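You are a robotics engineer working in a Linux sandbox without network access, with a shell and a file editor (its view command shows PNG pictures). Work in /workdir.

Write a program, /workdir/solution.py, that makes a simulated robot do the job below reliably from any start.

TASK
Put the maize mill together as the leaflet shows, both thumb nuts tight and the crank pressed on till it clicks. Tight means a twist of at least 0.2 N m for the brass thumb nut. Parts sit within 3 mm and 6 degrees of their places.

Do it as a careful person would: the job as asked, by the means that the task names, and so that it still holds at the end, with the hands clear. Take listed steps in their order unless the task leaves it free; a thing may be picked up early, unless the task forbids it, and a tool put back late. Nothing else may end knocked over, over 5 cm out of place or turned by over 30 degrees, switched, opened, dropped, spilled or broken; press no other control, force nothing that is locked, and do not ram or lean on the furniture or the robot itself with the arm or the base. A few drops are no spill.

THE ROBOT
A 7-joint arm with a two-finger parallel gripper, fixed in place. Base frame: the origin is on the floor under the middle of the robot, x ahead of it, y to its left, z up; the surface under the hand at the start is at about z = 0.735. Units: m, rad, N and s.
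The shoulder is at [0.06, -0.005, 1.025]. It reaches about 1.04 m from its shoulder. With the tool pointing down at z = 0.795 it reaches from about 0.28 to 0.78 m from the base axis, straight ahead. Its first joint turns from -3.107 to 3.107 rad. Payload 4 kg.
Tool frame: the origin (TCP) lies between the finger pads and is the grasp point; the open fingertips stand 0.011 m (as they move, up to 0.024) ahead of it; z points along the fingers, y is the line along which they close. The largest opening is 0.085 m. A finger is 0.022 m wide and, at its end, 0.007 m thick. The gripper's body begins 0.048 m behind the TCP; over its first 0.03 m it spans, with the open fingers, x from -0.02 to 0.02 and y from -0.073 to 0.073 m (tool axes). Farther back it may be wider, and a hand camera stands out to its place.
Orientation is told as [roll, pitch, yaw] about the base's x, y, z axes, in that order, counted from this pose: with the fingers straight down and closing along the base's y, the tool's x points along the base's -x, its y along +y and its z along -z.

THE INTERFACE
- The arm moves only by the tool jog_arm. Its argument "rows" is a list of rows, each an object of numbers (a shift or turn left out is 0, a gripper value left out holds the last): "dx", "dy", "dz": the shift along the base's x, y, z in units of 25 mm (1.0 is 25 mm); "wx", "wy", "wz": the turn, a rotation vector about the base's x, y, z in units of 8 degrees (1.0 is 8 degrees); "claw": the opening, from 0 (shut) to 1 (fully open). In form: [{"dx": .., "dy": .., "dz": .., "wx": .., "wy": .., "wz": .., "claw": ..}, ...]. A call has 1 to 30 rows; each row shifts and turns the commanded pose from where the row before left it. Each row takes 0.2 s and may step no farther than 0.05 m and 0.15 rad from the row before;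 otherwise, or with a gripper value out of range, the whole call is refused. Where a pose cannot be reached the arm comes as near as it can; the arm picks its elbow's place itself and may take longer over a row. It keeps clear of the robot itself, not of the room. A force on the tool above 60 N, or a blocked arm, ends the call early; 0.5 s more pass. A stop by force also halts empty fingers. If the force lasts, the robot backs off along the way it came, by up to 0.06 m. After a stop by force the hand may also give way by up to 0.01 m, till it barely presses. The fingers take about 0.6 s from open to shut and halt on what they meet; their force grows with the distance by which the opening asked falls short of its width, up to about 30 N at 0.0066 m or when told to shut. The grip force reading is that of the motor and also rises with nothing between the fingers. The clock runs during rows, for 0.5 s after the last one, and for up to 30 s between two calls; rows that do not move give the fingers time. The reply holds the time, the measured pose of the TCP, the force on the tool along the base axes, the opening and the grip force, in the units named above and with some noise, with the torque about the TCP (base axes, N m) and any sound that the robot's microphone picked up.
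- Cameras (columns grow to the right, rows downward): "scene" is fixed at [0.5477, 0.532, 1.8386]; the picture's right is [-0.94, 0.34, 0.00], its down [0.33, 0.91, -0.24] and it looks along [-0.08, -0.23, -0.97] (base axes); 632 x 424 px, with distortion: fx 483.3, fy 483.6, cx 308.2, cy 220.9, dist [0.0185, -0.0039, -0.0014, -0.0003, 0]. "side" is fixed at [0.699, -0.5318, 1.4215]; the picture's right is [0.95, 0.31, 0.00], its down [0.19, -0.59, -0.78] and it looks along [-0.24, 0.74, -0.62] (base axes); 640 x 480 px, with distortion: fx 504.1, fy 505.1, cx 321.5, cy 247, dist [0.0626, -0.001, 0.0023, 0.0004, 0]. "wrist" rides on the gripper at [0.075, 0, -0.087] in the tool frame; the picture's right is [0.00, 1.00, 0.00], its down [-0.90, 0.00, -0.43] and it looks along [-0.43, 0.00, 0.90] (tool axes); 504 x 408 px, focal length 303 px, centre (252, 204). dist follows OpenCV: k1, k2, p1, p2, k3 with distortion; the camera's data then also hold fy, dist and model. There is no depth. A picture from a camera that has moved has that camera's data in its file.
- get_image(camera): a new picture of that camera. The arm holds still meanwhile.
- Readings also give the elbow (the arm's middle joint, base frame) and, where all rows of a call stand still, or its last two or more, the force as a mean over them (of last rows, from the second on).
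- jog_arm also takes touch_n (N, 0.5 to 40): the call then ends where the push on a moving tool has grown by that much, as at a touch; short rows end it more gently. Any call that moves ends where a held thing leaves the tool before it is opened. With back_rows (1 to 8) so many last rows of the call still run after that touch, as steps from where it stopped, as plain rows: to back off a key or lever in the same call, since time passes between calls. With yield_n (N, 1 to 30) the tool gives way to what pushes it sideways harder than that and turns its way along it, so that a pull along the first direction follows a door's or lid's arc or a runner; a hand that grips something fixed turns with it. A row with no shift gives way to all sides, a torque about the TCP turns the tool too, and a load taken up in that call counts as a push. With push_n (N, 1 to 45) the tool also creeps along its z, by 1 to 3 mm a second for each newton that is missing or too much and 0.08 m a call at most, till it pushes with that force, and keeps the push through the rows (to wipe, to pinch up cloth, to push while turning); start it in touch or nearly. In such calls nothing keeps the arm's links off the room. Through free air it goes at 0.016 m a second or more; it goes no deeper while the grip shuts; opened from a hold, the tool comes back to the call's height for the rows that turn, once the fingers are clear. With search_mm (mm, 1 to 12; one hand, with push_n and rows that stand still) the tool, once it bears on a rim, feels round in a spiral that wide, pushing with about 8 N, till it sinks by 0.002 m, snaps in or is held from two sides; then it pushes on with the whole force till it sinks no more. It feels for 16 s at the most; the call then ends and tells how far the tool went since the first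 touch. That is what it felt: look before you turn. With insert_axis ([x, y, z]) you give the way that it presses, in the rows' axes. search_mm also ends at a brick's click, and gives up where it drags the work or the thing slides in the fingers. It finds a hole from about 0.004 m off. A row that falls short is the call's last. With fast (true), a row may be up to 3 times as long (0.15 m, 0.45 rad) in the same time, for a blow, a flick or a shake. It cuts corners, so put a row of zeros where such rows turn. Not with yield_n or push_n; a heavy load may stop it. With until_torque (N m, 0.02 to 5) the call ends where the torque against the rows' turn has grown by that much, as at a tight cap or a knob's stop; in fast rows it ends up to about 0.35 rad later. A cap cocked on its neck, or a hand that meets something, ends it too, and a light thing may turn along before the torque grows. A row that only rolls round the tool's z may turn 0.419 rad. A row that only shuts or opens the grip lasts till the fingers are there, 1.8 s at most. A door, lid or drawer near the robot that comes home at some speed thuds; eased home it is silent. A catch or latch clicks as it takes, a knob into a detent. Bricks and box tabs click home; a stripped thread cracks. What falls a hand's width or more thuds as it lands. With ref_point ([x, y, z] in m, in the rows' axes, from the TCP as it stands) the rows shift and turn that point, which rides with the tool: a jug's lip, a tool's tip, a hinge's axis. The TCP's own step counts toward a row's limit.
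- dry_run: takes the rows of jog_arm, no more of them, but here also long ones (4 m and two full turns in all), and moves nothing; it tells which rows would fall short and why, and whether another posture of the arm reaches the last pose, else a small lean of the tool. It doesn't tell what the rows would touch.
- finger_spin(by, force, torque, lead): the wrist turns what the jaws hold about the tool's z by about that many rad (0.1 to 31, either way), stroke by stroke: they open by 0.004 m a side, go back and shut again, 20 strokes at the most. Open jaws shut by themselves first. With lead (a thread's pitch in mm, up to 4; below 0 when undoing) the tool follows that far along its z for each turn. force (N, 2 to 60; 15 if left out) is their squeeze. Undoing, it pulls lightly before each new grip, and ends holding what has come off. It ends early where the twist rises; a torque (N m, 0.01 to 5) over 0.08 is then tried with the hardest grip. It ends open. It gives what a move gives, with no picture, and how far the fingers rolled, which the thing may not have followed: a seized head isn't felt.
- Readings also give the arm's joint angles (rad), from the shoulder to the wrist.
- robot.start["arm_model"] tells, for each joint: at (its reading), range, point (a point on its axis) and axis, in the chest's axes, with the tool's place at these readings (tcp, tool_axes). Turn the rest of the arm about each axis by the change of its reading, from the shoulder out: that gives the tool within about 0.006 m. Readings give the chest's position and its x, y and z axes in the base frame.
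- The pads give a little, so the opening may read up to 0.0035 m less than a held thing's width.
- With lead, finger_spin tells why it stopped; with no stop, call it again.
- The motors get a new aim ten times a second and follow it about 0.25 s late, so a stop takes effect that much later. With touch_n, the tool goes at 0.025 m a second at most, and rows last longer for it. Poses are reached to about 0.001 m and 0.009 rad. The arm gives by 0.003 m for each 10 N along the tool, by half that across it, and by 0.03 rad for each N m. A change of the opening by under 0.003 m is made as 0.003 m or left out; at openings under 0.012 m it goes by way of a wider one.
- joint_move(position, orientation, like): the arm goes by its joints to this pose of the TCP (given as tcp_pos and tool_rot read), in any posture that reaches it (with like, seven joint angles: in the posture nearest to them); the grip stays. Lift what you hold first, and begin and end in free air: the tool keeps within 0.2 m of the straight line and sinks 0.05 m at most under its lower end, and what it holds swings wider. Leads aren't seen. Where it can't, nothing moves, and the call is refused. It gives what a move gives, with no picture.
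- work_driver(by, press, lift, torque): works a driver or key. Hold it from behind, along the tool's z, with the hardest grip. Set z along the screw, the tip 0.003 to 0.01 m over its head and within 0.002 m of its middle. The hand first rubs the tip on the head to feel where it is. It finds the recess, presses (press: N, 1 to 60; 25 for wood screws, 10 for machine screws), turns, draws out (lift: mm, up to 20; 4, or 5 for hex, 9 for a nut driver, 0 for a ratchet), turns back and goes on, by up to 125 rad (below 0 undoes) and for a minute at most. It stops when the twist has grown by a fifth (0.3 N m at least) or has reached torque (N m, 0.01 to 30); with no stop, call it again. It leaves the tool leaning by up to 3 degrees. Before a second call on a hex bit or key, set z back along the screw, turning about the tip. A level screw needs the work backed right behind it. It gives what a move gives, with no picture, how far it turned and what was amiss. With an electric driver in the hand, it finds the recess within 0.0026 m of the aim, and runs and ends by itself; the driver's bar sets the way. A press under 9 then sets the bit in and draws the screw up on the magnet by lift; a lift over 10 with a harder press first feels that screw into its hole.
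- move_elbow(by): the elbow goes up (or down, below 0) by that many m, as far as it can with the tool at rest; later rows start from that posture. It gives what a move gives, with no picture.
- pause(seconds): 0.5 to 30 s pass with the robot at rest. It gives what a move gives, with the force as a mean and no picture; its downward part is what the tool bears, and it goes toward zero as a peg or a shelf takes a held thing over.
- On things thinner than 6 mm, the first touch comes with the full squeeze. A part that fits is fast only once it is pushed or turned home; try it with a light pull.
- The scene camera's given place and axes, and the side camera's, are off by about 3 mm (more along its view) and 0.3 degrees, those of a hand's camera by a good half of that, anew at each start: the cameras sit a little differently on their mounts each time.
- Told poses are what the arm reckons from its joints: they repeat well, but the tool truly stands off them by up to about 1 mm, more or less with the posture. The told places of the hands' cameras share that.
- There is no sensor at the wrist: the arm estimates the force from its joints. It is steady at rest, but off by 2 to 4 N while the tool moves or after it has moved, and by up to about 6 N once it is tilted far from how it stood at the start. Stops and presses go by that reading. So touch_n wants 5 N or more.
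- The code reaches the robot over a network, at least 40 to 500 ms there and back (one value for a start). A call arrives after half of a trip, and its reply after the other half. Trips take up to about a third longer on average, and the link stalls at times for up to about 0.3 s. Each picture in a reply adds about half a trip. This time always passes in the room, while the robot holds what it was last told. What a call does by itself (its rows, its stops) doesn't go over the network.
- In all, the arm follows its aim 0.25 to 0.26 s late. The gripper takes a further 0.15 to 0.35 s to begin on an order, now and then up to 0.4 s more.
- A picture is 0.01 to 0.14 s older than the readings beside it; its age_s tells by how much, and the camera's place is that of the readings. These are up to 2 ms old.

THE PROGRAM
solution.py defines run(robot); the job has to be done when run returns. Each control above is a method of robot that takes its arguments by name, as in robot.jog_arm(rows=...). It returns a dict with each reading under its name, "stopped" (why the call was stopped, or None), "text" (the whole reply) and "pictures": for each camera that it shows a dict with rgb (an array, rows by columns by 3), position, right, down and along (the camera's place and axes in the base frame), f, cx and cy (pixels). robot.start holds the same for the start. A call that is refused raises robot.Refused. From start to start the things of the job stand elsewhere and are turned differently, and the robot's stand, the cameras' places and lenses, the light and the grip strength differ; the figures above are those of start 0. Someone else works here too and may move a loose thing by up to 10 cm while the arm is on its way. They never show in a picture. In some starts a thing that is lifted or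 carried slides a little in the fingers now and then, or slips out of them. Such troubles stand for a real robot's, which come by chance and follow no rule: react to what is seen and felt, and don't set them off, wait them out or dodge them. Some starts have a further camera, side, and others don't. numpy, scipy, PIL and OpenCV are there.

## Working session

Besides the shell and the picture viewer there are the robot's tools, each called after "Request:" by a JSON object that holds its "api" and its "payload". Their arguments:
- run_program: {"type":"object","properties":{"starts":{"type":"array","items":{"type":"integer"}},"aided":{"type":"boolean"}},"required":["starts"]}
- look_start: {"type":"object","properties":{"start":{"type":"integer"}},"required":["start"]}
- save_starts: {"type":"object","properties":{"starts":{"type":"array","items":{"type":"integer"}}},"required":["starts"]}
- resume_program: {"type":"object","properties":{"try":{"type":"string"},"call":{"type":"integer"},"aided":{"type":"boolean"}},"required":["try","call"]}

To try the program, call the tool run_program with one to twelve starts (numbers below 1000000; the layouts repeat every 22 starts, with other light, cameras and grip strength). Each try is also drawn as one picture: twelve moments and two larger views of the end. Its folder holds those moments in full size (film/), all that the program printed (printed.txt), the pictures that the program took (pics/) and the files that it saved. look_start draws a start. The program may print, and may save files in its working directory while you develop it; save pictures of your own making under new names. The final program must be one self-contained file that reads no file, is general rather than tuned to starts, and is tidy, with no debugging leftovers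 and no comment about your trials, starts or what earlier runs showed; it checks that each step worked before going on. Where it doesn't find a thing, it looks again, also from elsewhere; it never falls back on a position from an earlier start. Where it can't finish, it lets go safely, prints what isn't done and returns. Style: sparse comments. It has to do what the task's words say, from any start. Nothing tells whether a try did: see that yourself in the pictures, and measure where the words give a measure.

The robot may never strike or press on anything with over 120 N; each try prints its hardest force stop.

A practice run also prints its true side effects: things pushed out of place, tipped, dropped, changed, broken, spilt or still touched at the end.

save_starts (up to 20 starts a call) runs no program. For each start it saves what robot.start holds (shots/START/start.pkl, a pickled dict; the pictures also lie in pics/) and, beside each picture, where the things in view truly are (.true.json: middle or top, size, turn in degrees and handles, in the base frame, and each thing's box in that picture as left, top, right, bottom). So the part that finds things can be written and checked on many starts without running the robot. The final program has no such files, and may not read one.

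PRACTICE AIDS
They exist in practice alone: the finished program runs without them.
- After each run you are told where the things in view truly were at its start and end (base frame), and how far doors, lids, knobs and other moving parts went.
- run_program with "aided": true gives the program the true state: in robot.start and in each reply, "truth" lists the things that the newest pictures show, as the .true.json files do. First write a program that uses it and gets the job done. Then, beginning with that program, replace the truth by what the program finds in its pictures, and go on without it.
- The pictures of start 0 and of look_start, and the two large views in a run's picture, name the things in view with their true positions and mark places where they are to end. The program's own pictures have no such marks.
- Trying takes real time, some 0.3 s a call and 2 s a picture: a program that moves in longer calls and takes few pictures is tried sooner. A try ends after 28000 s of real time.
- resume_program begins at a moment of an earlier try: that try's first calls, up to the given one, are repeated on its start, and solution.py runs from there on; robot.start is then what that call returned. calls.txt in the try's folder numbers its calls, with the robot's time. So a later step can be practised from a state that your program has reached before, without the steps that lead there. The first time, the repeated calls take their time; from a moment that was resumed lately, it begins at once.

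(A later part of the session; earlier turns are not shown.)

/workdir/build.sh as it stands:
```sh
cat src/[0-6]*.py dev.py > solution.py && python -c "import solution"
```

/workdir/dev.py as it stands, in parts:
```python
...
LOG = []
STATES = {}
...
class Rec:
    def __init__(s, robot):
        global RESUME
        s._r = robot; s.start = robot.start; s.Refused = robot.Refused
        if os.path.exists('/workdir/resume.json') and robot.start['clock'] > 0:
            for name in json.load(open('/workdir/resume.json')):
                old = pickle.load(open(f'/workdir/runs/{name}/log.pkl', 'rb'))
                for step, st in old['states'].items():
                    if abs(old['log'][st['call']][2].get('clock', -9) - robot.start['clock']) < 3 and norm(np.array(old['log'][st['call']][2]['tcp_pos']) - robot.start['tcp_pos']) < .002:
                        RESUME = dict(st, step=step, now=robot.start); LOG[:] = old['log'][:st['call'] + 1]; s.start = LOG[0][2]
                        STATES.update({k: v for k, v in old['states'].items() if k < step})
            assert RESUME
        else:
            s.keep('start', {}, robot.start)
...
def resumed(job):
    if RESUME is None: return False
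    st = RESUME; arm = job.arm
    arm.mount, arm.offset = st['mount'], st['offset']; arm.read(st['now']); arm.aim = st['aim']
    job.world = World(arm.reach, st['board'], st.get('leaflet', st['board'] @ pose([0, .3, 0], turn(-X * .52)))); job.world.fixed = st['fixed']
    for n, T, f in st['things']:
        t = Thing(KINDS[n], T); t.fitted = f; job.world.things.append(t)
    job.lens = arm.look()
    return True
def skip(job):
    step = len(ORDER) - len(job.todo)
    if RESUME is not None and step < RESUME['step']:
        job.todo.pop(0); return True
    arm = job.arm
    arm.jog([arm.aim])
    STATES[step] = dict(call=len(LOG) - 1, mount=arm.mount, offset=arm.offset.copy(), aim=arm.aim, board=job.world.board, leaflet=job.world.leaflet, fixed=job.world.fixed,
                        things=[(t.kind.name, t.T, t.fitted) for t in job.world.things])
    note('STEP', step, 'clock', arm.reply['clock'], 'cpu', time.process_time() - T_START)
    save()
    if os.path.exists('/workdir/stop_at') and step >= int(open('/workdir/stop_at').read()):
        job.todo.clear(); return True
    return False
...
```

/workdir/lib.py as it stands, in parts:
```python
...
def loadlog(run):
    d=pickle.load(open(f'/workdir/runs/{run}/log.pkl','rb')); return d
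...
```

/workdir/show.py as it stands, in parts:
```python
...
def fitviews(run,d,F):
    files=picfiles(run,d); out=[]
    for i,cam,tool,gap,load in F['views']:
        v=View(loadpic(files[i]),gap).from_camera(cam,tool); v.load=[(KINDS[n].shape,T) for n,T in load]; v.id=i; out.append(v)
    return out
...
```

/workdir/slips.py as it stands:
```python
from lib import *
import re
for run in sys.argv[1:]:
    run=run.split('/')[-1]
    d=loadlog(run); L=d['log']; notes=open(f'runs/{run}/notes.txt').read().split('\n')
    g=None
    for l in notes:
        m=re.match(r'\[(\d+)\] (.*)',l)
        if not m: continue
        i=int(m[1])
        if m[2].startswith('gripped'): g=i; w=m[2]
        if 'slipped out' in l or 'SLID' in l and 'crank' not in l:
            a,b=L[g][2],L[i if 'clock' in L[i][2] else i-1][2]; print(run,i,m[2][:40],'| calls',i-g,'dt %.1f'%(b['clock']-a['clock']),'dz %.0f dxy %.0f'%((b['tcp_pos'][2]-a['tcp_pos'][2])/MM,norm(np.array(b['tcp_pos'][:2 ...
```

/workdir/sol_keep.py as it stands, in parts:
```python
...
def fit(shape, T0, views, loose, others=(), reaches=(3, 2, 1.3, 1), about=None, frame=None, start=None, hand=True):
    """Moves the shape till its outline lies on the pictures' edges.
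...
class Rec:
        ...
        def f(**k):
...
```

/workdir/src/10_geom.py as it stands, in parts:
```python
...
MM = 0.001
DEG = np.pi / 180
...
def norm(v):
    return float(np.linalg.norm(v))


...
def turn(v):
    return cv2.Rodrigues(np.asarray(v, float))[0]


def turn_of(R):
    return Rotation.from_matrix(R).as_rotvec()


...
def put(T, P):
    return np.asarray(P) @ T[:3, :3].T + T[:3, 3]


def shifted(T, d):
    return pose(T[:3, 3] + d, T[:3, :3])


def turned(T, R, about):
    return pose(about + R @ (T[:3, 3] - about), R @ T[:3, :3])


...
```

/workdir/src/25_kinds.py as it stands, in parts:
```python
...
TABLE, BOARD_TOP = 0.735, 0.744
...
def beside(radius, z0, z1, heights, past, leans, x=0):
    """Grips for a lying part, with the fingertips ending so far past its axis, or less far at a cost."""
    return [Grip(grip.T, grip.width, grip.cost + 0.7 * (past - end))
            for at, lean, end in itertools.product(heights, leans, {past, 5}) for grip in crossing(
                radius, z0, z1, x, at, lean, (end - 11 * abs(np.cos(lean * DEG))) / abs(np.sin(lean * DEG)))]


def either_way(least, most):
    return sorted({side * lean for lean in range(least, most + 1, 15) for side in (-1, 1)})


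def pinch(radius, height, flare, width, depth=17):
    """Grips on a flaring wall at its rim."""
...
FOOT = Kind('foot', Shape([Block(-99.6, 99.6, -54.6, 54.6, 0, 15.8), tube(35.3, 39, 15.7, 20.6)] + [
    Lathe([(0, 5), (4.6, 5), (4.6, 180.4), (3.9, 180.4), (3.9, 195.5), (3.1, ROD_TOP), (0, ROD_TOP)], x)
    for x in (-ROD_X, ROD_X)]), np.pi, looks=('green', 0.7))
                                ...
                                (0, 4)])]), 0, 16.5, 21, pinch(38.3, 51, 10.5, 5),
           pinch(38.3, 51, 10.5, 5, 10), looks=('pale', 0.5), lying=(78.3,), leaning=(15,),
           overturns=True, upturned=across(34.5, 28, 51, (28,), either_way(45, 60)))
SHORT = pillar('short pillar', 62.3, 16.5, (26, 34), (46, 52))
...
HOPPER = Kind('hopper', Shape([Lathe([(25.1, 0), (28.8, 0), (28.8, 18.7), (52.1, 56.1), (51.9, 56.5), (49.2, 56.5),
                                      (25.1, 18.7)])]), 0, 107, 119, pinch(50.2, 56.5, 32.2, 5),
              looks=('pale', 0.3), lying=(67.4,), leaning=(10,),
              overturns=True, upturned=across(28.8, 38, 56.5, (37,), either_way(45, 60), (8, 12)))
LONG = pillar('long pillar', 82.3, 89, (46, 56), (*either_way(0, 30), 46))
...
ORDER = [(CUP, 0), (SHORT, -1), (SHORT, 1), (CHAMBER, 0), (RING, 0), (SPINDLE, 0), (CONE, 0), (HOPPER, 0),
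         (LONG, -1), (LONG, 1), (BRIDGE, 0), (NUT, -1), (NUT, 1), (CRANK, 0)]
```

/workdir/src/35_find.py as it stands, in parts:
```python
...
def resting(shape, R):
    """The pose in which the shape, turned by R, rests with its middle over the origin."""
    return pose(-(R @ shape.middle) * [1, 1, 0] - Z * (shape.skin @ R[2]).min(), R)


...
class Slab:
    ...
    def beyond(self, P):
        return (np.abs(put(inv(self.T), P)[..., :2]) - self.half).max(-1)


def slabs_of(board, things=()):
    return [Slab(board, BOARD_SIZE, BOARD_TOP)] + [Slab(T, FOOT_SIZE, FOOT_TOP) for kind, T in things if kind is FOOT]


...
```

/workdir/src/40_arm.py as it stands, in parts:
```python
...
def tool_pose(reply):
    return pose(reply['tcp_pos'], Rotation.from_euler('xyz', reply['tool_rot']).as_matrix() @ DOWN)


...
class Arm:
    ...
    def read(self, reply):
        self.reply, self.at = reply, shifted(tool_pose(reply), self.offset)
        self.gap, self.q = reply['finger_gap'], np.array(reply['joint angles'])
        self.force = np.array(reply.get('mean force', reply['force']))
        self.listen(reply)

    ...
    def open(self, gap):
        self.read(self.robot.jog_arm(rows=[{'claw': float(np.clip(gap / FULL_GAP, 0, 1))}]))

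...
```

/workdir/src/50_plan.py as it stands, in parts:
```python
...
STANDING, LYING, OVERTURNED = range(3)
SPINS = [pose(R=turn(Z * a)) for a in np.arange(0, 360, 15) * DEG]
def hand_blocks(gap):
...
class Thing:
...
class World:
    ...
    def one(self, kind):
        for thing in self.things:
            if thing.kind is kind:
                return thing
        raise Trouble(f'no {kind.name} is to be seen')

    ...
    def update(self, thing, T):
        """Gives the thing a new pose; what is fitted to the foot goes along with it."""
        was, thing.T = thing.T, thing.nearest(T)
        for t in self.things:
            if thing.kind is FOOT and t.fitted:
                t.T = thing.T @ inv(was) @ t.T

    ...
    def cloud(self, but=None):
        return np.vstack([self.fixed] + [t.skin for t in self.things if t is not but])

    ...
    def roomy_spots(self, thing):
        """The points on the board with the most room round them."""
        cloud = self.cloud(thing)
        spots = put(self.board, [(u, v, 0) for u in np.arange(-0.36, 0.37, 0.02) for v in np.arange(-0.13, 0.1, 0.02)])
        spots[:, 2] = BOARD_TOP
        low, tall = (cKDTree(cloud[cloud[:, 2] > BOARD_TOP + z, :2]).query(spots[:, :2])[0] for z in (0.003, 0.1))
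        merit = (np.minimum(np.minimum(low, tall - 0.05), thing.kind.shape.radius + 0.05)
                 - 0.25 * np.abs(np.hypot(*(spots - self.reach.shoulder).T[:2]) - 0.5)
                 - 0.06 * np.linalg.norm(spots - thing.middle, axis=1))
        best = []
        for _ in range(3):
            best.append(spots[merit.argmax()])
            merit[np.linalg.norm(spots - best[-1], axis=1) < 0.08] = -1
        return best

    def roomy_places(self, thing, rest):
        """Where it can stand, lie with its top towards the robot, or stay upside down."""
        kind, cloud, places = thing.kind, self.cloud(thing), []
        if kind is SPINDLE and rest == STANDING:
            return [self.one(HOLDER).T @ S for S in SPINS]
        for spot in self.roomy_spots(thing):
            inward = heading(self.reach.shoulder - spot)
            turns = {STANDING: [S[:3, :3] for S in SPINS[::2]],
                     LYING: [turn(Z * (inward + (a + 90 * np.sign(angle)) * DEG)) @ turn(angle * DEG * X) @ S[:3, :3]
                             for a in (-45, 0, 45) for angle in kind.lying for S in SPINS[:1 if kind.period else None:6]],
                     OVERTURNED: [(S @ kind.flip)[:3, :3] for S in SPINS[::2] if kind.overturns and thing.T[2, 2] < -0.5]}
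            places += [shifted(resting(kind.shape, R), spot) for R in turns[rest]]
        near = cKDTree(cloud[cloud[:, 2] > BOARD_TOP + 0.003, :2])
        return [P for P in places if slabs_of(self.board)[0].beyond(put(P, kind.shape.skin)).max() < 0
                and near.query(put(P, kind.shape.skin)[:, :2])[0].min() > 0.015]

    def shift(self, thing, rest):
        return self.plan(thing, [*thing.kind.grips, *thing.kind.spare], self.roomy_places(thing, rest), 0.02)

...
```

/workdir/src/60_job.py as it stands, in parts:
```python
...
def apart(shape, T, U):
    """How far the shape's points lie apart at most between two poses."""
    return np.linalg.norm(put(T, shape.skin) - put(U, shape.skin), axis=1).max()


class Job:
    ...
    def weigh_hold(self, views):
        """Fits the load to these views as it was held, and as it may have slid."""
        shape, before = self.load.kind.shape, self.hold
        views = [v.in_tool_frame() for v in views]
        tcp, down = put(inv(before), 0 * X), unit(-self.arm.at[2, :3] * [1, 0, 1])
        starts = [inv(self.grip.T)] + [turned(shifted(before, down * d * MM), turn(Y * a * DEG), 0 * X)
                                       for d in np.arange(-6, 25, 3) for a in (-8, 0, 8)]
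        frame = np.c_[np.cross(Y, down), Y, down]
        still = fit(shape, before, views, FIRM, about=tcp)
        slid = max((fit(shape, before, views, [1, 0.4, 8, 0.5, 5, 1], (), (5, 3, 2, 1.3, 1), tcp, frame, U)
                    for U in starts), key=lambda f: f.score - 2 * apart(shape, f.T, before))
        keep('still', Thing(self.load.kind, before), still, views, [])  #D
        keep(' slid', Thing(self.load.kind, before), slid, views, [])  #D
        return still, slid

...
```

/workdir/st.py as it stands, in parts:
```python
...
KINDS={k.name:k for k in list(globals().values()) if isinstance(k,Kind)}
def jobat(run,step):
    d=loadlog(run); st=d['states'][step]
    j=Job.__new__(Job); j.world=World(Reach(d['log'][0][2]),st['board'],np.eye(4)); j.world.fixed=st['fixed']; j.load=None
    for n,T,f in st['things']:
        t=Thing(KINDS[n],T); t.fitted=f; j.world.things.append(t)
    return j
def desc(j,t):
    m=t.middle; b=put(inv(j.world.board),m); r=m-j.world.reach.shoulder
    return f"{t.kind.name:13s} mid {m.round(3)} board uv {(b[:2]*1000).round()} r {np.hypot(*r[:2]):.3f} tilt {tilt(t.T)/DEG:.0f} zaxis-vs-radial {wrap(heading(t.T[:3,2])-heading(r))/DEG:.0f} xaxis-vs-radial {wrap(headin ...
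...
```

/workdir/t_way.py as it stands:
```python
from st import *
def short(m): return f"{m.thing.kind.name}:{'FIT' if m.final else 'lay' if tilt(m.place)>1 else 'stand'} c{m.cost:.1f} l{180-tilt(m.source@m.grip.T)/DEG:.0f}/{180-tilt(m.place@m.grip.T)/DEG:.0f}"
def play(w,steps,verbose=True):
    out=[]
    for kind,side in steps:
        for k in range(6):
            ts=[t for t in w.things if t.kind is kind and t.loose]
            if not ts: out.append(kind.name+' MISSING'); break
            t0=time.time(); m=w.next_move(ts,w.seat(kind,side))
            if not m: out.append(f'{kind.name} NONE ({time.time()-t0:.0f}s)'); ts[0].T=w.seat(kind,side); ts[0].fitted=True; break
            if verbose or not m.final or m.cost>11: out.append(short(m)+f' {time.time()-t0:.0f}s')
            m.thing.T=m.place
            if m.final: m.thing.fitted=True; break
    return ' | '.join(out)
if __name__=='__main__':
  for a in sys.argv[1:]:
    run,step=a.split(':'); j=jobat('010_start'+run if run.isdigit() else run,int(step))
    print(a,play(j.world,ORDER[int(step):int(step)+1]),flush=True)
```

```bash
cd /workdir; python - <<'E'
def sub(f, a, b, n=1):
    s=open(f).read(); assert s.count(a)>=1, (f,a); assert n==0 or s.count(a)==n, (f,a,s.count(a)); open(f,'w').write(s.replace(a,b))
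K='src/25_kinds.py'
sub(K,"""           pinch(38.3, 51, 10.5, 5, 10), looks=('pale', 0.5), lying=(78.3,), leaning=(15,),
           overturns=True,""","""           pinch(38.3, 51, 10.5, 5, 10) + beside(35.5, 10, 40, (18,), 7, either_way(75, 105)),
           looks=('pale', 0.5), lying=(78.3,), leaning=(15,), overturns=True,""")
sub(K,"""pinch(50.2, 56.5, 32.2, 5),
""","""pinch(50.2, 56.5, 32.2, 5),
              beside(28.8, 0, 18.7, (3, 7), 8, either_way(75, 105)),
""")
E
sh build.sh; cat > t_mc.py <<'E'
# usage: t_mc.py n step:tilt ... : plans for a part dropped at random
from st import *
from t_way import play
runs=['013_start57','013_start59','013_start61','013_start64','013_start65','013_start73','013_start75','013_start78','013_start90','014_start114']
rng=np.random.default_rng(1); n=int(sys.argv[1]); cache={}
for a in sys.argv[2:]:
    step,angle=a.split(':'); step=int(step); kind=ORDER[step][0]; res=[]
    for k in range(n):
        run=runs[k%len(runs)]
        try: j=jobat(run,step)
        except KeyError: continue
        w=j.world; t=[t for t in w.things if t.kind is kind and t.loose][0]; w.things=[x for x in w.things if x is t or not(x.kind is kind and x.loose)]
        near=cKDTree(w.cloud(t)[w.cloud(t)[:,2]>BOARD_TOP+.003,:2])
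        for _ in range(200):
            p=t.middle+(w.one(FOOT).T[:3,3]-t.middle)*rng.uniform(0,.9)+rng.normal(0,.05,3); p[2]=BOARD_TOP
            T=shifted(resting(kind.shape,turn(Z*rng.uniform(0,7))@turn(X*float(angle)*DEG)),p); S=put(T,kind.shape.skin)
            if slabs_of(w.board)[0].beyond(p)<0 and near.query(S[:,:2])[0].min()>.004: break
        t.T=T; d=desc(j,t); t0=time.time(); r=play(w,ORDER[step:step+1]); ok='FIT' in r and r.split('|')[-1].strip().startswith(kind.name+':FIT'); res.append(f"{r.count('|')+1 if ok else '-'}({time.time()-t0:.0f})")
        if not ok and '-v' in __import__('os').environ.get('V',''): print('   ',run,d,r)
    print(kind.name,angle,*res,flush=True)
E
V=-v python t_mc.py 10 0:78.3 0:180 3:90 3:180 > o1.txt & V=-v python t_mc.py 10 7:67.4 7:180 10:180 > o2.txt; wait; cat o1.txt o2.txt | cut -c1-220
```

```text
    013_start75 cup           mid [0.419 0.255 0.779] board uv [  83. -126.] r 0.436 tilt 78 zaxis-vs-radial 1 xaxis-vs-radial 91 cup NONE (4s)
cup 78.3 3(5) 2(2) 3(4) 2(2) 1(0) 2(1) -(4) 2(2) 2(2) 1(0)
    013_start64 cup           mid [0.335 0.634 0.77 ] board uv [-92. 150.] r 0.697 tilt 180 zaxis-vs-radial -120 xaxis-vs-radial -30 cup NONE (4s)
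    014_start114 cup           mid [0.298 0.379 0.77 ] board uv [ -36. -107.] r 0.448 tilt 180 zaxis-vs-radial 171 xaxis-vs-radial -99 cup NONE (4s)
cup 180 2(1) 2(1) 2(1) -(4) 2(2) 2(2) 2(2) 2(1) 2(1) -(4)
    013_start57 chamber       mid [0.245 0.563 0.774] board uv [-223.   34.] r 0.592 tilt 90 zaxis-vs-radial -56 xaxis-vs-radial 34 chamber NONE (4s)
    013_start61 chamber       mid [0.744 0.419 0.774] board uv [-346.  145.] r 0.802 tilt 90 zaxis-vs-radial 33 xaxis-vs-radial 123 chamber NONE (1s)
chamber 90 -(4) 2(3) -(1) 2(3) 3(6) 2(3) 3(7) 2(3) 2(2) 2(3)
    013_start57 chamber       mid [0.293 0.605 0.758] board uv [-217.   97.] r 0.647 tilt 180 zaxis-vs-radial 97 xaxis-vs-radial -173 chamber NONE (18s)
    013_start59 chamber       mid [0.3   0.521 0.758] board uv [-185.   93.] r 0.578 tilt 180 zaxis-vs-radial -130 xaxis-vs-radial -40 chamber NONE (28s)
    013_start61 chamber       mid [0.65  0.365 0.758] board uv [-293.   50.] r 0.693 tilt 180 zaxis-vs-radial -54 xaxis-vs-radial 36 chamber NONE (21s)
    013_start64 chamber       mid [0.278 0.69  0.758] board uv [-171.  149.] r 0.729 tilt 180 zaxis-vs-radial -125 xaxis-vs-radial -35 chamber NONE (23s)
    013_start65 chamber       mid [0.233 0.533 0.758] board uv [-191.    5.] r 0.559 tilt 180 zaxis-vs-radial 14 xaxis-vs-radial 104 chamber NONE (32s)
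    013_start73 chamber       mid [0.281 0.625 0.758] board uv [-251.  108.] r 0.661 tilt 180 zaxis-vs-radial -56 xaxis-vs-radial 34 chamber NONE (27s)
    013_start75 chamber       mid [0.367 0.668 0.758] board uv [-245.  130.] r 0.733 tilt 180 zaxis-vs-radial 13 xaxis-vs-radial 103 chamber NONE (22s)
    013_start78 chamber       mid [ 0.53  -0.234  0.758] board uv [-190.   55.] r 0.530 tilt 180 zaxis-vs-radial -75 xaxis-vs-radial 15 chamber NONE (32s)
    013_start90 chamber       mid [0.386 0.553 0.758] board uv [-48. 126.] r 0.641 tilt 180 zaxis-vs-radial -41 xaxis-vs-radial 49 chamber NONE (30s)
    014_start114 chamber       mid [0.326 0.634 0.758] board uv [-198.   92.] r 0.689 tilt 180 zaxis-vs-radial 10 xaxis-vs-radial 100 chamber NONE (39s)
chamber 180 -(18) -(28) -(21) -(23) -(32) -(27) -(22) -(32) -(30) -(39)
hopper 67.4 1(0) 1(0) 1(0) 1(0) 1(0) 1(0) 1(0) 1(0) 1(0)
    013_start61 hopper        mid [ 0.663 -0.102  0.772] board uv [174.  62.] r 0.608 tilt 180 zaxis-vs-radial -4 xaxis-vs-radial 86 hopper NONE (8s)
    013_start64 hopper        mid [0.535 0.404 0.772] board uv [213. 129.] r 0.628 tilt 180 zaxis-vs-radial 24 xaxis-vs-radial 114 hopper NONE (8s)
    013_start75 hopper        mid [0.659 0.372 0.772] board uv [171. 126.] r 0.701 tilt 180 zaxis-vs-radial -85 xaxis-vs-radial 5 hopper NONE (7s)
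    013_start78 hopper        mid [ 0.233 -0.392  0.772] board uv [132. -43.] r 0.430 tilt 180 zaxis-vs-radial -69 xaxis-vs-radial 21 hopper NONE (8s)
    013_start90 hopper        mid [0.384 0.259 0.772] board uv [159. -83.] r 0.412 tilt 180 zaxis-vs-radial 11 xaxis-vs-radial 101 hopper NONE (8s)
    014_start114 hopper        mid [0.632 0.375 0.772] board uv [202. 126.] r 0.682 tilt 180 zaxis-vs-radial -96 xaxis-vs-radial -6 hopper NONE (7s)
hopper 180 3(6) -(8) -(8) 2(2) 2(2) -(7) -(8) -(8) -(7)
    013_start59 bridge        mid [0.499 0.125 0.755] board uv [236. -45.] r 0.458 tilt 180 zaxis-vs-radial 125 xaxis-vs-radial -145 bridge NONE (15s)
    013_start61 bridge        mid [ 0.632 -0.278  0.755] board uv [350.  31.] r 0.631 tilt 180 zaxis-vs-radial -173 xaxis-vs-radial -83 bridge NONE (20s)
    013_start64 bridge        mid [0.537 0.186 0.755] board uv [368. -24.] r 0.516 tilt 180 zaxis-vs-radial 80 xaxis-vs-radial 170 bridge NONE (10s)
    013_start65 bridge        mid [0.392 0.291 0.755] board uv [ 92. -55.] r 0.437 tilt 180 zaxis-vs-radial -126 xaxis-vs-radial -36 bridge NONE (15s)
    013_start73 bridge        mid [0.481 0.231 0.755] board uv [169. -27.] r 0.475 tilt 180 zaxis-vs-radial -70 xaxis-vs-radial 20 bridge NONE (14s)
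    013_start75 bridge        mid [0.546 0.35  0.755] board uv [106.  31.] r 0.595 tilt 180 zaxis-vs-radial 130 xaxis-vs-radial -140 bridge NONE (14s)
    013_start78 bridge        mid [ 0.275 -0.42   0.755] board uv [122.   6.] r 0.473 tilt 180 zaxis-vs-radial -61 xaxis-vs-radial 29 bridge NONE (19s)
    013_start90 bridge        mid [0.46  0.26  0.755] board uv [211. -28.] r 0.474 tilt 180 zaxis-vs-radial -98 xaxis-vs-radial -8 bridge NONE (14s)
    014_start114 bridge        mid [0.559 0.3   0.755] board uv [204.  21.] r 0.580 tilt 180 zaxis-vs-radial 8 xaxis-vs-radial 98 bridge NONE (16s)
bridge 180 -(15) -(20) -(10) -(15) -(14) -(14) -(19) -(14) -(16)
```

```bash
cd /workdir; cat > t1.py <<'E'
from st import *
from t_way import short
for step,a in ((3,180),(10,180),(7,180)):
    j=jobat('013_start65',step); w=j.world; kind=ORDER[step][0]; t=[t for t in w.things if t.kind is kind and t.loose][0]
    spot=w.roomy_spots(t)[0]; t.T=shifted(resting(kind.shape,turn(Z*1)@turn(X*a*DEG)),spot); print(desc(j,t))
    own=kind.shape.skin; good=[]
    for g in kind.spare:
        z=g.T[:3,2]
        if z[2]>-.01:
            Q=put(inv(g.T),own)[:,None]; c=[]
            for gap in (g.width+5*MM,g.opening):
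                lo,hi=(np.array(v) for v in zip(*[(b.lo,b.hi) for b in hand_blocks(gap)])); d=np.maximum(np.maximum(lo-Q,Q-hi),0); c.append(np.sqrt((d*d).sum(2).min()))
            if min(c)>MM: good.append((round(np.arccos(z[2])/DEG),round(np.arccos(abs(z[1]))/DEG) if kind.period else 0))
    from collections import Counter; print(sorted(Counter(good).items()))
    print(len(w.roomy_places(t,LYING)))
    m=w.shift(t,LYING); print(m and short(m))
    if m:
        t.T=m.place; print(desc(j,t)); m=w.shift(t,STANDING); print(m and short(m))
E
python t1.py
```

```text
chamber       mid [0.358 0.218 0.758] board uv [ 120. -130.] r 0.365 tilt 180 zaxis-vs-radial -69 xaxis-vs-radial 21
[((0, 90), 28), ((15, 79), 16), ((15, 83), 16), ((15, 86), 16), ((15, 90), 8), ((30, 69), 8), ((30, 76), 16), ((30, 83), 16), ((30, 90), 8), ((45, 60), 8), ((45, 69), 24), ((45, 79), 24), ((45, 90), 12), ((60, 52), 8), ((60, 64), 8), ((60, 77), 16), ((60, 90), 8), ((90, 0), 16), ((90, 15), 24), ((90, 30), 16), ((90, 45), 16), ((90, 60), 16), ((90, 75), 8), ((90, 90), 4)]
4
None
bridge        mid [0.514 0.232 0.755] board uv [220. -10.] r 0.505 tilt 180 zaxis-vs-radial -60 xaxis-vs-radial 30
[((0, 90), 12), ((15, 86), 16), ((15, 90), 8), ((30, 83), 16), ((30, 90), 8), ((45, 79), 24), ((45, 90), 12), ((60, 77), 8), ((60, 90), 8), ((90, 0), 8), ((90, 15), 16)]
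18
None
hopper        mid [0.075 0.501 0.772] board uv [-280. -130.] r 0.501 tilt 180 zaxis-vs-radial -122 xaxis-vs-radial -32
[((45, 0), 4), ((60, 0), 4), ((75, 0), 8), ((90, 0), 8)]
24
None
```

```bash
cd /workdir; python - <<'E'
def sub(f, a, b, n=1):
    s=open(f).read(); assert s.count(a)>=1, (f,a); assert n==0 or s.count(a)==n, (f,a,s.count(a)); open(f,'w').write(s.replace(a,b))
P='src/50_plan.py'
sub(P,"""        merit = (np.minimum(np.minimum(low, tall - 0.05), thing.kind.shape.radius + 0.05)
""","""        room = np.min([low, tall - 0.05, 0.03 - slabs_of(self.board)[0].beyond(spots)], axis=0)
        merit = (np.minimum(room, thing.kind.shape.radius + 0.05)
""")
sub(P,"""        kind, cloud, places = thing.kind, self.cloud(thing), []
""","""        kind, cloud, places = thing.kind, self.cloud(thing), []
        overturned = kind.overturns and thing.T[2, 2] < -0.5
""")
sub(P,"for a in (-45, 0, 45) for angle","for a in ((-100, -70, 70, 100) if overturned else (-45, 0, 45))\n                             for angle")
sub(P,"for S in SPINS[::2] if kind.overturns and thing.T[2, 2] < -0.5]}","for S in SPINS[::2] if overturned]}")
E
sh build.sh; python t_mc.py 10 0:180 3:180 4:180 7:180 > o1.txt & python t_mc.py 10 11:180 1:90 6:97 5:92 8:90 10:90 13:90.5 4:90 11:90 > o2.txt; wait; cat o1.txt o2.txt | cut -c1-220
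```

```text
cup 180 3(6) 2(2) 2(2) 2(2) -(10) 2(2) 2(2) 3(5) 2(2) -(6)
chamber 180 -(34) -(25) -(24) -(34) -(29) -(34) -(28) -(21) -(27) -(23)
ring 180 -(39) 3(15) 3(21) 3(17) 3(17) 3(19) 3(14) 3(15) 3(16) 3(19)
hopper 180 2(2) 2(2) 2(2) 2(2) 2(2) 2(2) 2(2) 2(2) 2(2)
nut 180 3(18) 3(16) 3(13) 4(47) 3(14) 3(14) 4(41) -(57) 3(13)
short pillar 90 2(3) 2(3) 2(3) 2(3) 2(3) 2(3) 2(2) 2(3) 2(3) 2(3)
cone 97 2(3) 3(7) 2(2) 2(3) 2(3) 2(3) 3(7) 3(6) 3(7)
spindle 92 2(2) 2(1) 2(7) 3(2) 1(0) 3(15) 1(0) 1(0) 2(3) 1(0)
long pillar 90 2(7) 2(7) 3(12) 2(8) 2(7) 2(8) 2(7) 2(8) 2(8)
bridge 90 2(2) -(4) 2(2) 2(2) 3(5) 2(2) 2(2) -(4) 3(4)
crank 90.5 2(2) 3(6) 2(2) 3(5) 2(2) 2(2) 2(1) 2(2)
ring 90 3(14) 2(5) 2(6) 2(7) 2(7) 2(7) 2(5) 3(13) 2(8) 2(6)
nut 90 -(4) 2(1) 3(3) 2(2) 2(2) 2(2) 2(1) 2(2) 2(2)
```

```bash
cd /workdir; cat t_hold.py; grep -h "SLID" runs/01[234]_*/notes.txt | wc -l; grep -A1 "SLID" runs/01[34]_*/notes.txt | grep hold | sed 's/runs.//; s/.notes.txt//; s/  */ /g' | cut -c1-130
```

```text
from st import *
from show import fitviews
import lib
lib.keep=lambda *a:None
class A: pass
for run in sorted(glob.glob('runs/01[023]*')):
    run=run[5:]; d=loadlog(run); Fs=d['fits']; notes=open(f'runs/{run}/notes.txt').read().split('\n')
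    for i,l in enumerate(notes):
        if 'SLID' not in l: continue
        n=int(notes[i-1].split('#')[1].split()[0]); F=Fs[n]
        nxt=[k for k in range(n+2,min(n+8,len(Fs))) if Fs[k]['label']=='still' and Fs[k]['kind']==F['kind']]
        if not nxt or F['kind']=='crank': continue
        v=fitviews(run,d,F)+fitviews(run,d,Fs[nxt[0]])
        j=Job.__new__(Job); j.load=Thing(KINDS[F['kind']],None); j.hold=F['T0']; j.grip=A(); j.grip.T=inv(F['T0']); j.arm=A()
        j.arm.at=tool_pose(d['log'][F['views'][0][0]-1][2])
        still,slid=j.weigh_hold(v)
        moved = slid.score > still.score + 0.06 and min(np.subtract(slid.scores, still.scores)) > 0.03
        print(run,n,F['kind'],np.round(still.scores,2),np.round(slid.scores,2),moved,'by',round(apart(j.load.kind.shape,slid.T,j.hold)/MM,1),'was',round(apart(j.load.kind.shape,F['T'],j.hold)/MM,1),flush=True)
54
013_start57-[257] #84 hold spindle 0.52 [0.57] 119 moved [14.32 -0.13 7.71 0.03 7.62 -0.03]
013_start57-[259] #87 hold spindle 0.53 [0.59] 76 moved [-15.34 -0.12 -5.43 0.1 -7.35 0.13]
013_start57-[264] #92 hold spindle 0.58 [0.65] 84 moved [ 3.16 -0.18 3.05 0.05 1.73 -0.02]
013_start57-[269] #97 hold spindle 0.63 [0.69] 98 moved [ 4.51 0.66 1.73 -0.31 2.18 -0.05]
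013_start57-[272] #102 hold spindle 0.60 [0.66] 106 moved [ 0.68 0.21 13.22 -0.09 1.3 -0.01]
013_start58-[224] #85 hold chamber 0.60 [0.61] 551 moved [-0.66 0.01 0.17 0.04 -4.41 -0.28]
013_start58-[648] #249 hold hopper 0.54 [0.56] 363 moved [-0.57 0.25 -1.99 0.71 -0.37 -0.05]
013_start58-[655] #253 hold hopper 0.57 [0.58 0.55 0.59] 1089 moved [ 2.44 0.23 0.88 0.06 2.14 -0.59]
013_start59-[609] #203 hold crank 0.68 [0.7] 263 moved [ 0.75 0.04 0.47 0.63 -1.66 0.28]
013_start59-[634] #214 hold crank 0.66 [0.69] 195 moved [ 0.35 0.1 0.55 -0.61 3.5 0.08]
013_start61-[566] #206 hold long pillar 0.62 [0.67 0.64 0.64] 192 moved [ 0.78 0.13 -1.56 -0.13 -0.5 -0.12]
013_start64-[79] #19 hold short pillar 0.75 [0.83] 94 moved [ 6.75 -0.02 6.21 0.01 0.07 -0.02]
013_start64-[672] #231 hold crank 0.71 [0.75] 160 moved [ 1.54 0.36 -1.38 -0.87 -0.14 -0.27]
013_start65-[216] #68 hold ring 0.61 [0.67 0.61 0.58] 642 moved [-0.59 0.08 6.85 0.01 -1.55 0.54]
013_start65-[889] #301 hold crank 0.65 [0.69] 150 moved [ 0.31 0.56 0.3 -0.99 0.06 0.25]
013_start65-[977] #315 hold crank 0.64 [0.68] 151 moved [ 0.4 0.67 0.13 -1.05 0.32 -0.32]
013_start65-[1018] #322 hold crank 0.62 [0.66] 152 moved [ 0.49 0.62 0.27 -1.01 0.11 -0.28]
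013_start66-[279] #98 hold spindle 0.60 [0.69] 70 moved [-2.79 0.48 10.32 -0.2 -0.12 -0.04]
013_start66-[617] #221 hold nut 0.64 [0.64 0.66 0.7 ] 216 moved [ 0.68 0.03 2.42 0.02 1.22 -0. ]
013_start73-[218] #68 hold ring 0.74 [0.78] 210 moved [-0.11 -0.08 2.88 0.11 0.44 0.01]
013_start73-[497] #168 hold cone 0.50 [0.53] 134 moved [ 0.97 -0.15 1.36 -0.12 -2.51 -0.47]
013_start73-[858] #305 hold crank 0.54 [0.56] 271 moved [ 4.96 1.98 6.83 -0.6 -3.79 4.36]
013_start75-[279] #95 hold spindle 0.68 [0.84] 43 moved [ 0.39 0.18 -2.59 -0.07 -0.54 -0.1 ]
013_start75-[552] #199 hold nut 0.62 [0.69] 90 moved [ 1.98 -0.19 -2.16 0.04 3.36 -0.01]
013_start78-[737] #248 hold crank 0.62 [0.67] 117 moved [-0.22 -0.1 0.36 0.06 -3.42 -0.42]
013_start90-[172] #59 hold short pillar 0.69 [0.8] 62 moved [ 0.91 -0.82 -1. 0.48 0.04 -0.7 ]
013_start90-[309] #115 hold ring 0.66 [0.67 0.68 0.65] 690 moved [-0.29 0.22 3.35 -0.26 -1.47 0.33]
013_start90-[725] #272 hold crank 0.71 [0.78] 114 moved [-0.72 -0.1 0.99 0.02 -4.92 0.33]
014_start111-[111] #37 hold hopper 0.62 [0.64] 377 moved [-0.2 0.33 -1.17 0.59 -0.04 -0.12]
014_start111-[323] #124 hold chamber 0.49 [0.51 0.5 0.47 0.47] 2288 moved [-3.04 -0. 2.02 -0.36 0.2 1.51]
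014_start113-[524] #193 hold long pillar 0.68 [0.72 0.73 0.7 ] 192 moved [ 0.77 -0.06 -1.84 0.15 -0.5 0.18]
014_start114-[40] #6 hold nut 0.76 [0.81 0.8 ] 148 moved [ 3.31 -0.18 2.49 0.12 9.71 -0.18]
014_start114-[95] #31 hold ring 0.77 [0.8] 216 moved [ 0.89 0.05 0.21 -0.13 -1.78 0.06]
014_start114-[403] #155 hold ring 0.76 [0.79] 216 moved [ 1.13 0.01 0.26 -0.17 -1.16 0.05]
014_start114-[408] #160 hold ring 0.73 [0.75 0.75] 418 moved [-0.34 -0.07 -0.89 -0.11 1.56 -0.2 ]
014_start114-[581] #231 hold hopper 0.62 [0.63 0.6 0.63] 1101 moved [ 0.05 -0.2 -1.08 0.98 -0.12 0.16]
014_start114-[818] #309 hold nut 0.56 [0.64] 76 moved [ 0.45 -0.15 0.76 0.15 -1.1 0.14]
014_start115-[40] #6 hold nut 0.74 [0.77 0.82] 146 moved [ 2.37 0.07 1. -0.04 2.03 0.03]
014_start120-[45] #9 hold hopper 0.65 [0.67 0.65] 730 moved [ 1.8 -0.09 -0.99 0.65 1.42 -0.45]
014_start120-[228] #95 hold short pillar 0.72 [0.75 0.8 ] 136 moved [ 0.85 0.12 -1.71 -0.07 1.65 0.08]
014_start120-[677] #291 hold chamber 0.72 [0.72 0.72] 1090 moved [-0.03 0.03 3.92 -0.04 0.01 -4.08]
014_start120-[732] #317 hold ring 0.64 [0.66] 228 moved [-1.07 0.19 -0.27 -0.12 -2.42 0.1 ]
014_start120-[840] #356 hold hopper 0.68 [0.7] 365 moved [ 0.41 0.25 -0.32 0.79 0.42 0.41]
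014_start121-[63] #20 hold ring 0.76 [0.77 0.78] 426 moved [ 0.46 0.04 0.75 -0.18 -1.47 0.3 ]
014_start121-[277] #108 hold short pillar 0.61 [0.69] 84 moved [ 0.22 -0.11 -0.65 0.08 -0.88 -0.1 ]
014_start121-[349] #144 hold short pillar 0.75 [0.86] 68 moved [ 1.23 0.09 -2.46 0.01 2.62 0.15]
014_start121-[456] #181 hold ring 0.79 [0.8 0.82] 400 moved [ 0.89 -0.08 0.14 0.13 -1.53 -0.51]
014_start121-[500] #199 hold ring 0.77 [0.8 0.8] 362 moved [ 0.16 -0.05 1.38 -0.58 -0.7 -0.09]
014_start123-[39] #6 hold hopper 0.68 [0.7 0.67] 746 moved [-2.16 -0.96 3.44 -0.21 -1.42 0.15]
014_start123-[866] #328 hold crank 0.67 [0.69 0.69] 304 moved [ 0.19 0.55 0.56 -1.42 -0.18 0.13]
014_start126-[563] #195 hold nut 0.55 [0.62] 90 moved [ 1.64 -0.04 -1.76 -0. 3.08 0. ]
014_start127-[36] #4 hold hopper 0.63 [0.65] 370 moved [ 0.06 -0.07 -0.53 -0.9 -0.08 -0.13]
```

```bash
cd /workdir; python - <<'E'
def sub(f, a, b, n=1):
    s=open(f).read(); assert s.count(a)>=1, (f,a); assert n==0 or s.count(a)==n, (f,a,s.count(a)); open(f,'w').write(s.replace(a,b))
J='src/60_job.py'
sub(J,"""        slid = max((fit(shape, before, views, [1, 0.4, 8, 0.5, 5, 1], (), (5, 3, 2, 1.3, 1), tcp, frame, U)
                    for U in starts), key=lambda f: f.score - 2 * apart(shape, f.T, before))
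""","""
        def likeliest(fits):
            return max(fits, key=lambda f: f.score - 2 * apart(shape, f.T, before))

        reaches = (5, 3, 2, 1.3, 1)
        slid = likeliest(fit(shape, before, views, [1, 0.4, 8, 0.5, 5, 1], (), reaches, tcp, frame, U) for U in starts)
        spun = [turned(slid.T, turn(slid.T[:3, 2] * a * DEG), 0 * X) for a in (-12, -6, 0, 6, 12) if self.load.kind.period]
        slid = likeliest([slid] + [fit(shape, U, views, [1.5, 0.4, 2, 0.7, 3, 2], (), reaches, tcp, frame) for U in spun])
""")
E
sh build.sh; cat > t_hold.py <<'E'
# usage: t_hold.py run:fit# ... or -all run...
from st import *
from show import fitviews
import lib
lib.keep=lambda *a:None
class A: pass
def one(run,d,n,always=True):
    F=d['fits'][n]; v=fitviews(run,d,F)
    j=Job.__new__(Job); j.load=Thing(KINDS[F['kind']],None); j.hold=F['T0']; j.grip=A(); j.grip.T=inv(F['T0']); j.arm=A()
    j.arm.at=tool_pose([r for _,_,r in d['log'][:F['views'][0][0]] if 'tool_rot' in r][-1])
    still,slid=j.weigh_hold(v)
    old=F['T']; dd=lambda T:np.r_[(T-j.hold)[:3,3]/MM,turn_of(T[:3,:3]@j.hold[:3,:3].T)/DEG].round(1)
    if always or (slid.score>still.score+.06 and apart(j.load.kind.shape,slid.T,old)>MM): print(run,n,F['kind'],np.round(still.scores,2),np.round(slid.scores,2),dd(slid.T),'was',dd(old),flush=True)
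if sys.argv[1]=='-all':
    for run in sys.argv[2:]:
        d=loadlog(run); ns=[n for n,F in enumerate(d['fits']) if F['label']==' slid' and KINDS[F['kind']].period]
        for n in ns: one(run,d,n,False)
        print(run,len(ns))
else:
    for a in sys.argv[1:]:
        run,n=a.split(':'); one(run,loadlog(run),int(n))
E
python t_hold.py 014_start111:121 014_start111:123 014_start111:126; python t_hold.py -all 014_start114 014_start123 014_start126 > o1.txt & python t_hold.py -all 013_start65 013_start73 013_start78 013_start90 > o2.txt; wait; cat o1.txt o2.txt | sed 's/  */ /g'
```

```text
014_start111 121 chamber [0.29] [0.68] [-2.8 -0.1  1.9 -1.9  0.5  7.9] was [-3.   0.   2.  -0.3  0.2  1.3]
014_start111 123 chamber [0.33 0.33] [0.68 0.67] [-2.8 -0.1  1.9 -1.9  0.4  7.9] was [-3.   0.   2.  -0.4  0.2  1.4]
014_start111 126 chamber [0.48] [0.67] [ 0.2 -0.1 -0.1 -1.5  0.2  6.5] was [-0.  -0.   0.   0.   0.1 -0. ]
014_start114 345 crank [0.66] [0.73] [-0.5 -0.1 0.1 0.1 -5.2 -0.6] was [-0.5 -0.1 0.6 0.1 -1.8 -0.2]
014_start114 28
014_start123 17
014_start126 10
013_start65 19
013_start73 18
013_start78 247 crank [0.58] [0.72] [-0. 0.1 -0.2 -0.2 -5.5 -0.2] was [-0.3 -0.1 0.4 0.1 -3.4 -0.4]
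013_start78 16
013_start90 114 ring [0.46] [0.67] [-0.1 0.2 3.2 -0.3 -1.5 3.8] was [-0.3 0.2 3.4 -0.2 -1.4 0.2]
013_start90 271 crank [0.66] [0.8] [-0.5 -0.1 0.5 -0. -5.7 0.3] was [-0.8 -0.1 1. 0. -4.9 0.3]
013_start90 275 crank [0.59] [0.67] [ 0.4 0.3 -1. -0.3 -1.6 0.5] was [ 0.2 0.1 -0.6 -0.1 -1.3 0.1]
013_start90 21
```

```bash
cd /workdir; ls runs | grep -E '^01[0234]' | tr '\n' ' '; cat truth.py | head -20; (python t_find.py $(ls runs | grep -E '^013') > o1.txt 2>&1 &  python t_find.py $(ls runs | grep -E '^010' | head -12) > o2.txt 2>&1; wait); cat o1.txt o2.txt | cut -c1-200
```

```text
010_start44 010_start45 010_start46 010_start47 010_start48 010_start49 010_start50 010_start51 010_start52 010_start53 010_start54 010_start55 012_start56 012_start68 013_start57 013_start58 013_start59 013_start61 013_start62 013_start64 013_start65 013_start66 013_start73 013_start75 013_start78 013_start90 014_start111 014_start113 014_start114 014_start115 014_start116 014_start118 014_start120 014_start121 014_start123 014_start126 014_start127 014_start129 from lib import *
from summ import things
def true_board(s):
    t=things(s%22)+(things(s%22+22) if s%22<18 else []); sp=[x for x in t if 'spindle' in x['name']]
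    b=[x for x in t if 'board' in x['name']]
    b=b[0] if b else dict(yaw=sp[0]['yaw'],centre=np.array(sp[0]['centre'])-turn(Z*sp[0]['yaw']*DEG)@[.385,.125,0])
    return pose([*b['centre'][:2],.744],turn(Z*b['yaw']*DEG))
NAMES={'mill foot':FOOT,'enamel meal cup':CUP,'mill chamber':CHAMBER,'grinding ring':RING,'mill spindle':SPINDLE,'grinding cone':CONE,'mill hopper':HOPPER,'mill bridge':BRIDGE,'short mill pillar':SHORT,'long mill pillar':LONG,'mill crank':CRANK,'brass thumb nut':NUT}
def true_parts(s):
    out={}
    for x in things(s%22)+(things(s%22+22) if s%22<18 else []):
        if x['name'] in NAMES: out[x['name'],tuple(np.round(x['centre'],2))]=x
    res=[]
    for x in out.values():
        if not any(k is NAMES[x['name']] and norm(c-x['centre'])<.005 for k,c,_ in res): res.append((NAMES[x['name']],np.array(x['centre']),x))
    return res
== 013_start57 15 missing [] leaflet [0.21 0.2 ] -3 38s crank m0.63 d3 t74/72;
== 013_start58 15 missing [] leaflet [0.18 0.26] -10 56s nut m0.53 d3 t50/49;
== 013_start59 15 missing [] leaflet [0.16 0.26] -10 47s
== 013_start61 15 missing [] leaflet [0.22 0.23] -5 41s
== 013_start62 15 missing [] leaflet [0.11 0.23] -4 45s spindle in its holder m0.55 d1 t0/0;
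== 013_start64 15 missing [] leaflet [0.23 0.22] 4 39s
== 013_start65 15 missing [] leaflet [0.15 0.23] -4 48s nut m0.58 d3 t36/37;
== 013_start66 15 missing [] leaflet [0.23 0.25] 11 42s
== 013_start73 15 missing [] leaflet [0.14 0.26] -2 44s crank m0.69 d2 t96/98;
== 013_start75 15 missing [] leaflet [0.16 0.26] 3 43s
== 013_start78 15 missing [] leaflet [0.24 0.24] -1 51s nut m0.71 d2 t23/19; nut m0.56 d2 t54/52;
== 013_start90 14 missing ['short pillar'] leaflet [0.16 0.26] 8 43s
== 010_start44 15 missing [] leaflet [0.23 0.25] 12 41s
== 010_start45 15 missing [] leaflet [0.14 0.26] 12 41s
== 010_start46 14 missing ['short pillar'] leaflet [0.15 0.25] 8 46s crank m0.63 d1 t97/99; short pillar m0.50 d4 t90/90;
== 010_start47 15 missing [] leaflet [0.15 0.26] -5 52s nut m0.68 d3 t54/50; spindle in its holder m0.57 d2 t0/0;
== 010_start48 15 missing [] leaflet [0.2  0.23] -8 44s
== 010_start49 15 missing [] leaflet [0.09 0.25] -3 36s
== 010_start50 15 missing [] leaflet [0.21 0.22] 0 53s nut m0.74 d2 t26/21;
== 010_start51 15 missing [] leaflet [0.14 0.26] -2 44s
== 010_start52 15 missing [] leaflet [0.1  0.22] 8 43s
== 010_start53 15 missing [] leaflet [0.16 0.25] 3 44s
== 010_start54 15 missing [] leaflet [0.2  0.24] -6 51s nut m0.68 d2 t24/19;
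== 010_start55 15 missing [] leaflet [0.17 0.23] 7 41s
```

```bash
cd /workdir; python slips.py $(ls runs | grep -E '^01[0-3]') | grep -v SLID | sed 's/TROUBLE the //; s/slipped out[^|]*//' | cut -c1-100
```

```text
010_start50 173 chamber | calls 3 dt 4.5 dz 26 dxy 1 F 31.2 stopped in row 1: the hel
010_start50 349 cone | calls 4 dt 5.5 dz 128 dxy 209 F 30.6 stopped in row 11: the he
010_start50 624 nut | calls 1 dt 1.7 dz 20 dxy 1 F 30.8 stopped in row 5: the hel
010_start51 460 bridge | calls 3 dt 2.8 dz 22 dxy 0 F 37.5 stopped in row 1: the hel
010_start53 121 short pillar | calls 4 dt 5.6 dz 102 dxy 89 F 33.9 stopped in row 6: the hel
012_start68 439 hopper | calls 3 dt 3.9 dz 77 dxy 1 F 34.6 stopped in row 4: the hel
012_start68 521 long pillar | calls 4 dt 4.5 dz 91 dxy 93 F 36.2 stopped in row 6: the hel
013_start58 294 spindle | calls 4 dt 6.5 dz 67 dxy 108 F 33.2 stopped in row 7: the hel
013_start58 770 bridge | calls 1 dt 2.4 dz 20 dxy 0 F 33.0 stopped in row 5: the hel
013_start61 307 cone | calls 4 dt 9.0 dz 176 dxy 291 F 31.0 stopped in row 29: the he
013_start61 479 long pillar | calls 4 dt 4.4 dz 95 dxy 65 F 30.0 stopped in row 5: the hel
013_start64 170 chamber | calls 4 dt 5.5 dz 61 dxy 64 F 36.9 stopped in row 7: the hel
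013_start65 418 long pillar | calls 4 dt 7.1 dz 171 dxy 225 F 34.9 stopped in row 13: the he
013_start65 460 long pillar | calls 4 dt 5.7 dz 90 dxy 34 F 34.8 stopped in row 4: the hel
013_start65 625 nut | calls 4 dt 6.1 dz 93 dxy 116 F 34.7 stopped in row 7: the hel
013_start65 664 nut | calls 4 dt 7.0 dz 181 dxy 158 F 34.6 stopped in row 12: the he
013_start65 938 crank | calls 4 dt 6.0 dz 79 dxy 110 F 35.1 stopped in row 7: the hel
013_start65 979 crank | calls 4 dt 6.3 dz 100 dxy 131 F 34.8 stopped in row 8: the hel
013_start66 122 short pillar | calls 3 dt 3.3 dz 82 dxy 0 F 34.4 stopped in row 5: the hel
013_start66 443 long pillar | calls 4 dt 4.2 dz 73 dxy 58 F 34.7 stopped in row 5: the hel
013_start73 297 cone | calls 4 dt 7.2 dz 117 dxy 176 F 37.9 stopped in row 20: the he
013_start73 336 cone | calls 3 dt 3.7 dz 24 dxy 87 F 37.6 stopped in row 7: the hel
013_start73 382 cone | calls 3 dt 3.8 dz 26 dxy 116 F 37.6 stopped in row 6: the hel
013_start73 446 cone | calls 3 dt 5.7 dz 32 dxy 278 F 37.7 stopped in row 13: the he
```

```bash
cd /workdir; python - <<'E'
s=open('dev.py').read()
a=s.index("                for step, st in old['states'].items():"); b=s.index("            assert RESUME")
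s=s[:a]+'''                for i, (_, _, r) in enumerate(old['log']):
                    if abs(r.get('clock', -9) - robot.start['clock']) < 1.5 and 'tcp_pos' in r and norm(np.array(r['tcp_pos']) - robot.start['tcp_pos']) < .003 and np.abs(np.array(r['joint angles']) - robot.start['joint angles']).max() < .05:
                        step = max(k for k, v in old['states'].items() if v['call'] <= i); st = old['states'][step]
                        RESUME = dict(st, step=step, now=robot.start, call=i, aim=st['aim'] if st['call'] == i else None); LOG[:] = old['log'][:i + 1]; s.start = LOG[0][2]
                        STATES.update({k: v for k, v in old['states'].items() if k < step})
'''+s[b:]
s=s.replace("arm.aim = st['aim']\n","arm.aim = arm.at if st['aim'] is None else st['aim']\n")
s=s.replace("if os.path.exists('/workdir/stop_at') and step >= int(open('/workdir/stop_at').read()):","if RESUME and os.path.exists('/workdir/stop_at') and step >= RESUME['step'] + int(open('/workdir/stop_at').read()):")
open('dev.py','w').write(s)
E
sh build.sh; echo '["014_start111","014_start113","014_start121"]' > resume.json; echo 1 > stop_at; ls stress*; for a in 111:451 113:610 121:554; do r=${a%:*}; c=${a#*:}; sed -n "$((c-2)),$((c+1))p" runs/014_start$r/calls.txt | tr '\n' '|'; python - <<E
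from lib import *
d=loadlog('014_start$r'); print([(i,d['log'][i][0],d['log'][i][2].get('clock')) for i in range($c-2,$c+2)])
E
done
```

```text
stress.off
449 847.7 s jog_arm|450 848.5 s jog_arm|451 849.9 s jog_arm|452 850.7 s jog_arm|[(449, 'jog_arm', 847.7), (450, 'jog_arm', 848.5), (451, 'jog_arm', 849.9), (452, 'jog_arm', 850.7)]
608 920.5 s jog_arm|609 921.3 s jog_arm|610 922.6 s jog_arm|611 923.4 s jog_arm|[(608, 'jog_arm', 920.5), (609, 'jog_arm', 921.3), (610, 'jog_arm', 922.6), (611, 'jog_arm', 923.4)]
552 865.8 s jog_arm|553 866.6 s jog_arm|554 868.0 s jog_arm|555 869.1 s jog_arm|[(552, 'jog_arm', 865.8), (553, 'jog_arm', 866.6), (554, 'jog_arm', 868.0), (555, 'jog_arm', 869.1)]
```

Request:
{"api": "resume_program", "payload": {"try": "014_start111", "call": 451}}

```text
start 111: the program ran to its end; ended at 1024 s after 100 calls; force stops 0; side effects: none; picture: runs/017_start111/film.png
truly, at the start (base frame, m): mill foot middle [0.512, 0.136, 0.843], turned -177.0 degrees; enamel meal cup middle [0.403, 0.281, 0.769], turned 37.0 degrees; mill chamber middle [0.677, 0.465, 0.758], turned -111.0 degrees; grinding ring middle [0.413, 0.418, 0.759], turned 119.0 degrees; mill spindle middle [0.663, -0.265, 0.813], turned -90.0 degrees; grinding cone middle [0.397, 0.5, 0.769], turned -153.0 degrees; mill hopper middle [0.659, -0.046, 0.772], turned -147.0 degrees; mill bridge middle [0.533, -0.16, 0.755], turned -93.0 degrees; short mill pillar middle [0.37, 0.162, 0.775], turned -164.0 degrees; long mill pillar middle [0.543, 0.375, 0.785], turned -90.0 degrees; short mill pillar middle [0.596, 0.234, 0.775], turned 58.0 degrees; long mill pillar middle [0.543, 0.505, 0.785], turned -90.0 degrees; mill crank middle [0.549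, -0.326, 0.752], turned -9.0 degrees; brass thumb nut middle [0.454, 0.003, 0.751], turned 149.0 degrees; brass thumb nut middle [0.379, -0.214, 0.751], turned -23.0 degrees; mill parts board middle [0.538, 0.12, 0.745], turned -90.0 degrees
truly, at the end (base frame, m): mill foot middle [0.512, 0.136, 0.843], turned -177.0 degrees; enamel meal cup middle [0.513, 0.134, 0.786], turned 63.0 degrees; mill chamber middle [0.512, 0.135, 0.837], turned -177.0 degrees; grinding ring middle [0.406, 0.399, 0.759], turned -120.0 degrees; mill spindle middle [0.663, -0.265, 0.813], turned -90.0 degrees; grinding cone middle [0.397, 0.5, 0.769], turned -153.0 degrees; mill hopper middle [0.633, -0.118, 0.782], turned -118.0 degrees; mill bridge middle [0.533, -0.16, 0.755], turned -93.0 degrees; short mill pillar middle [0.437, 0.131, 0.792], turned -104.0 degrees; long mill pillar middle [0.543, 0.375, 0.785], turned -90.0 degrees; short mill pillar middle [0.587, 0.14, 0.792], turned -151.0 degrees; long mill pillar middle [0.543, 0.505, 0.785], turned -90.0 degrees; mill crank middle [0.549, -0.326, 0.752], turned -9.0 degrees; brass thumb nut middle [0.546, -0.002, 0.757], turned -45.0 degrees; brass thumb nut middle [0.379, -0.214, 0.751], turned -23.0 degrees; mill parts board middle [0.538, 0.12, 0.745], turned -90.0 degrees
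truly, parts that move: meter cupboard door turns from 0 (shut) to 105 (open) degrees: 0 at the start, 0 to 0 on the way, 0 at the end
```

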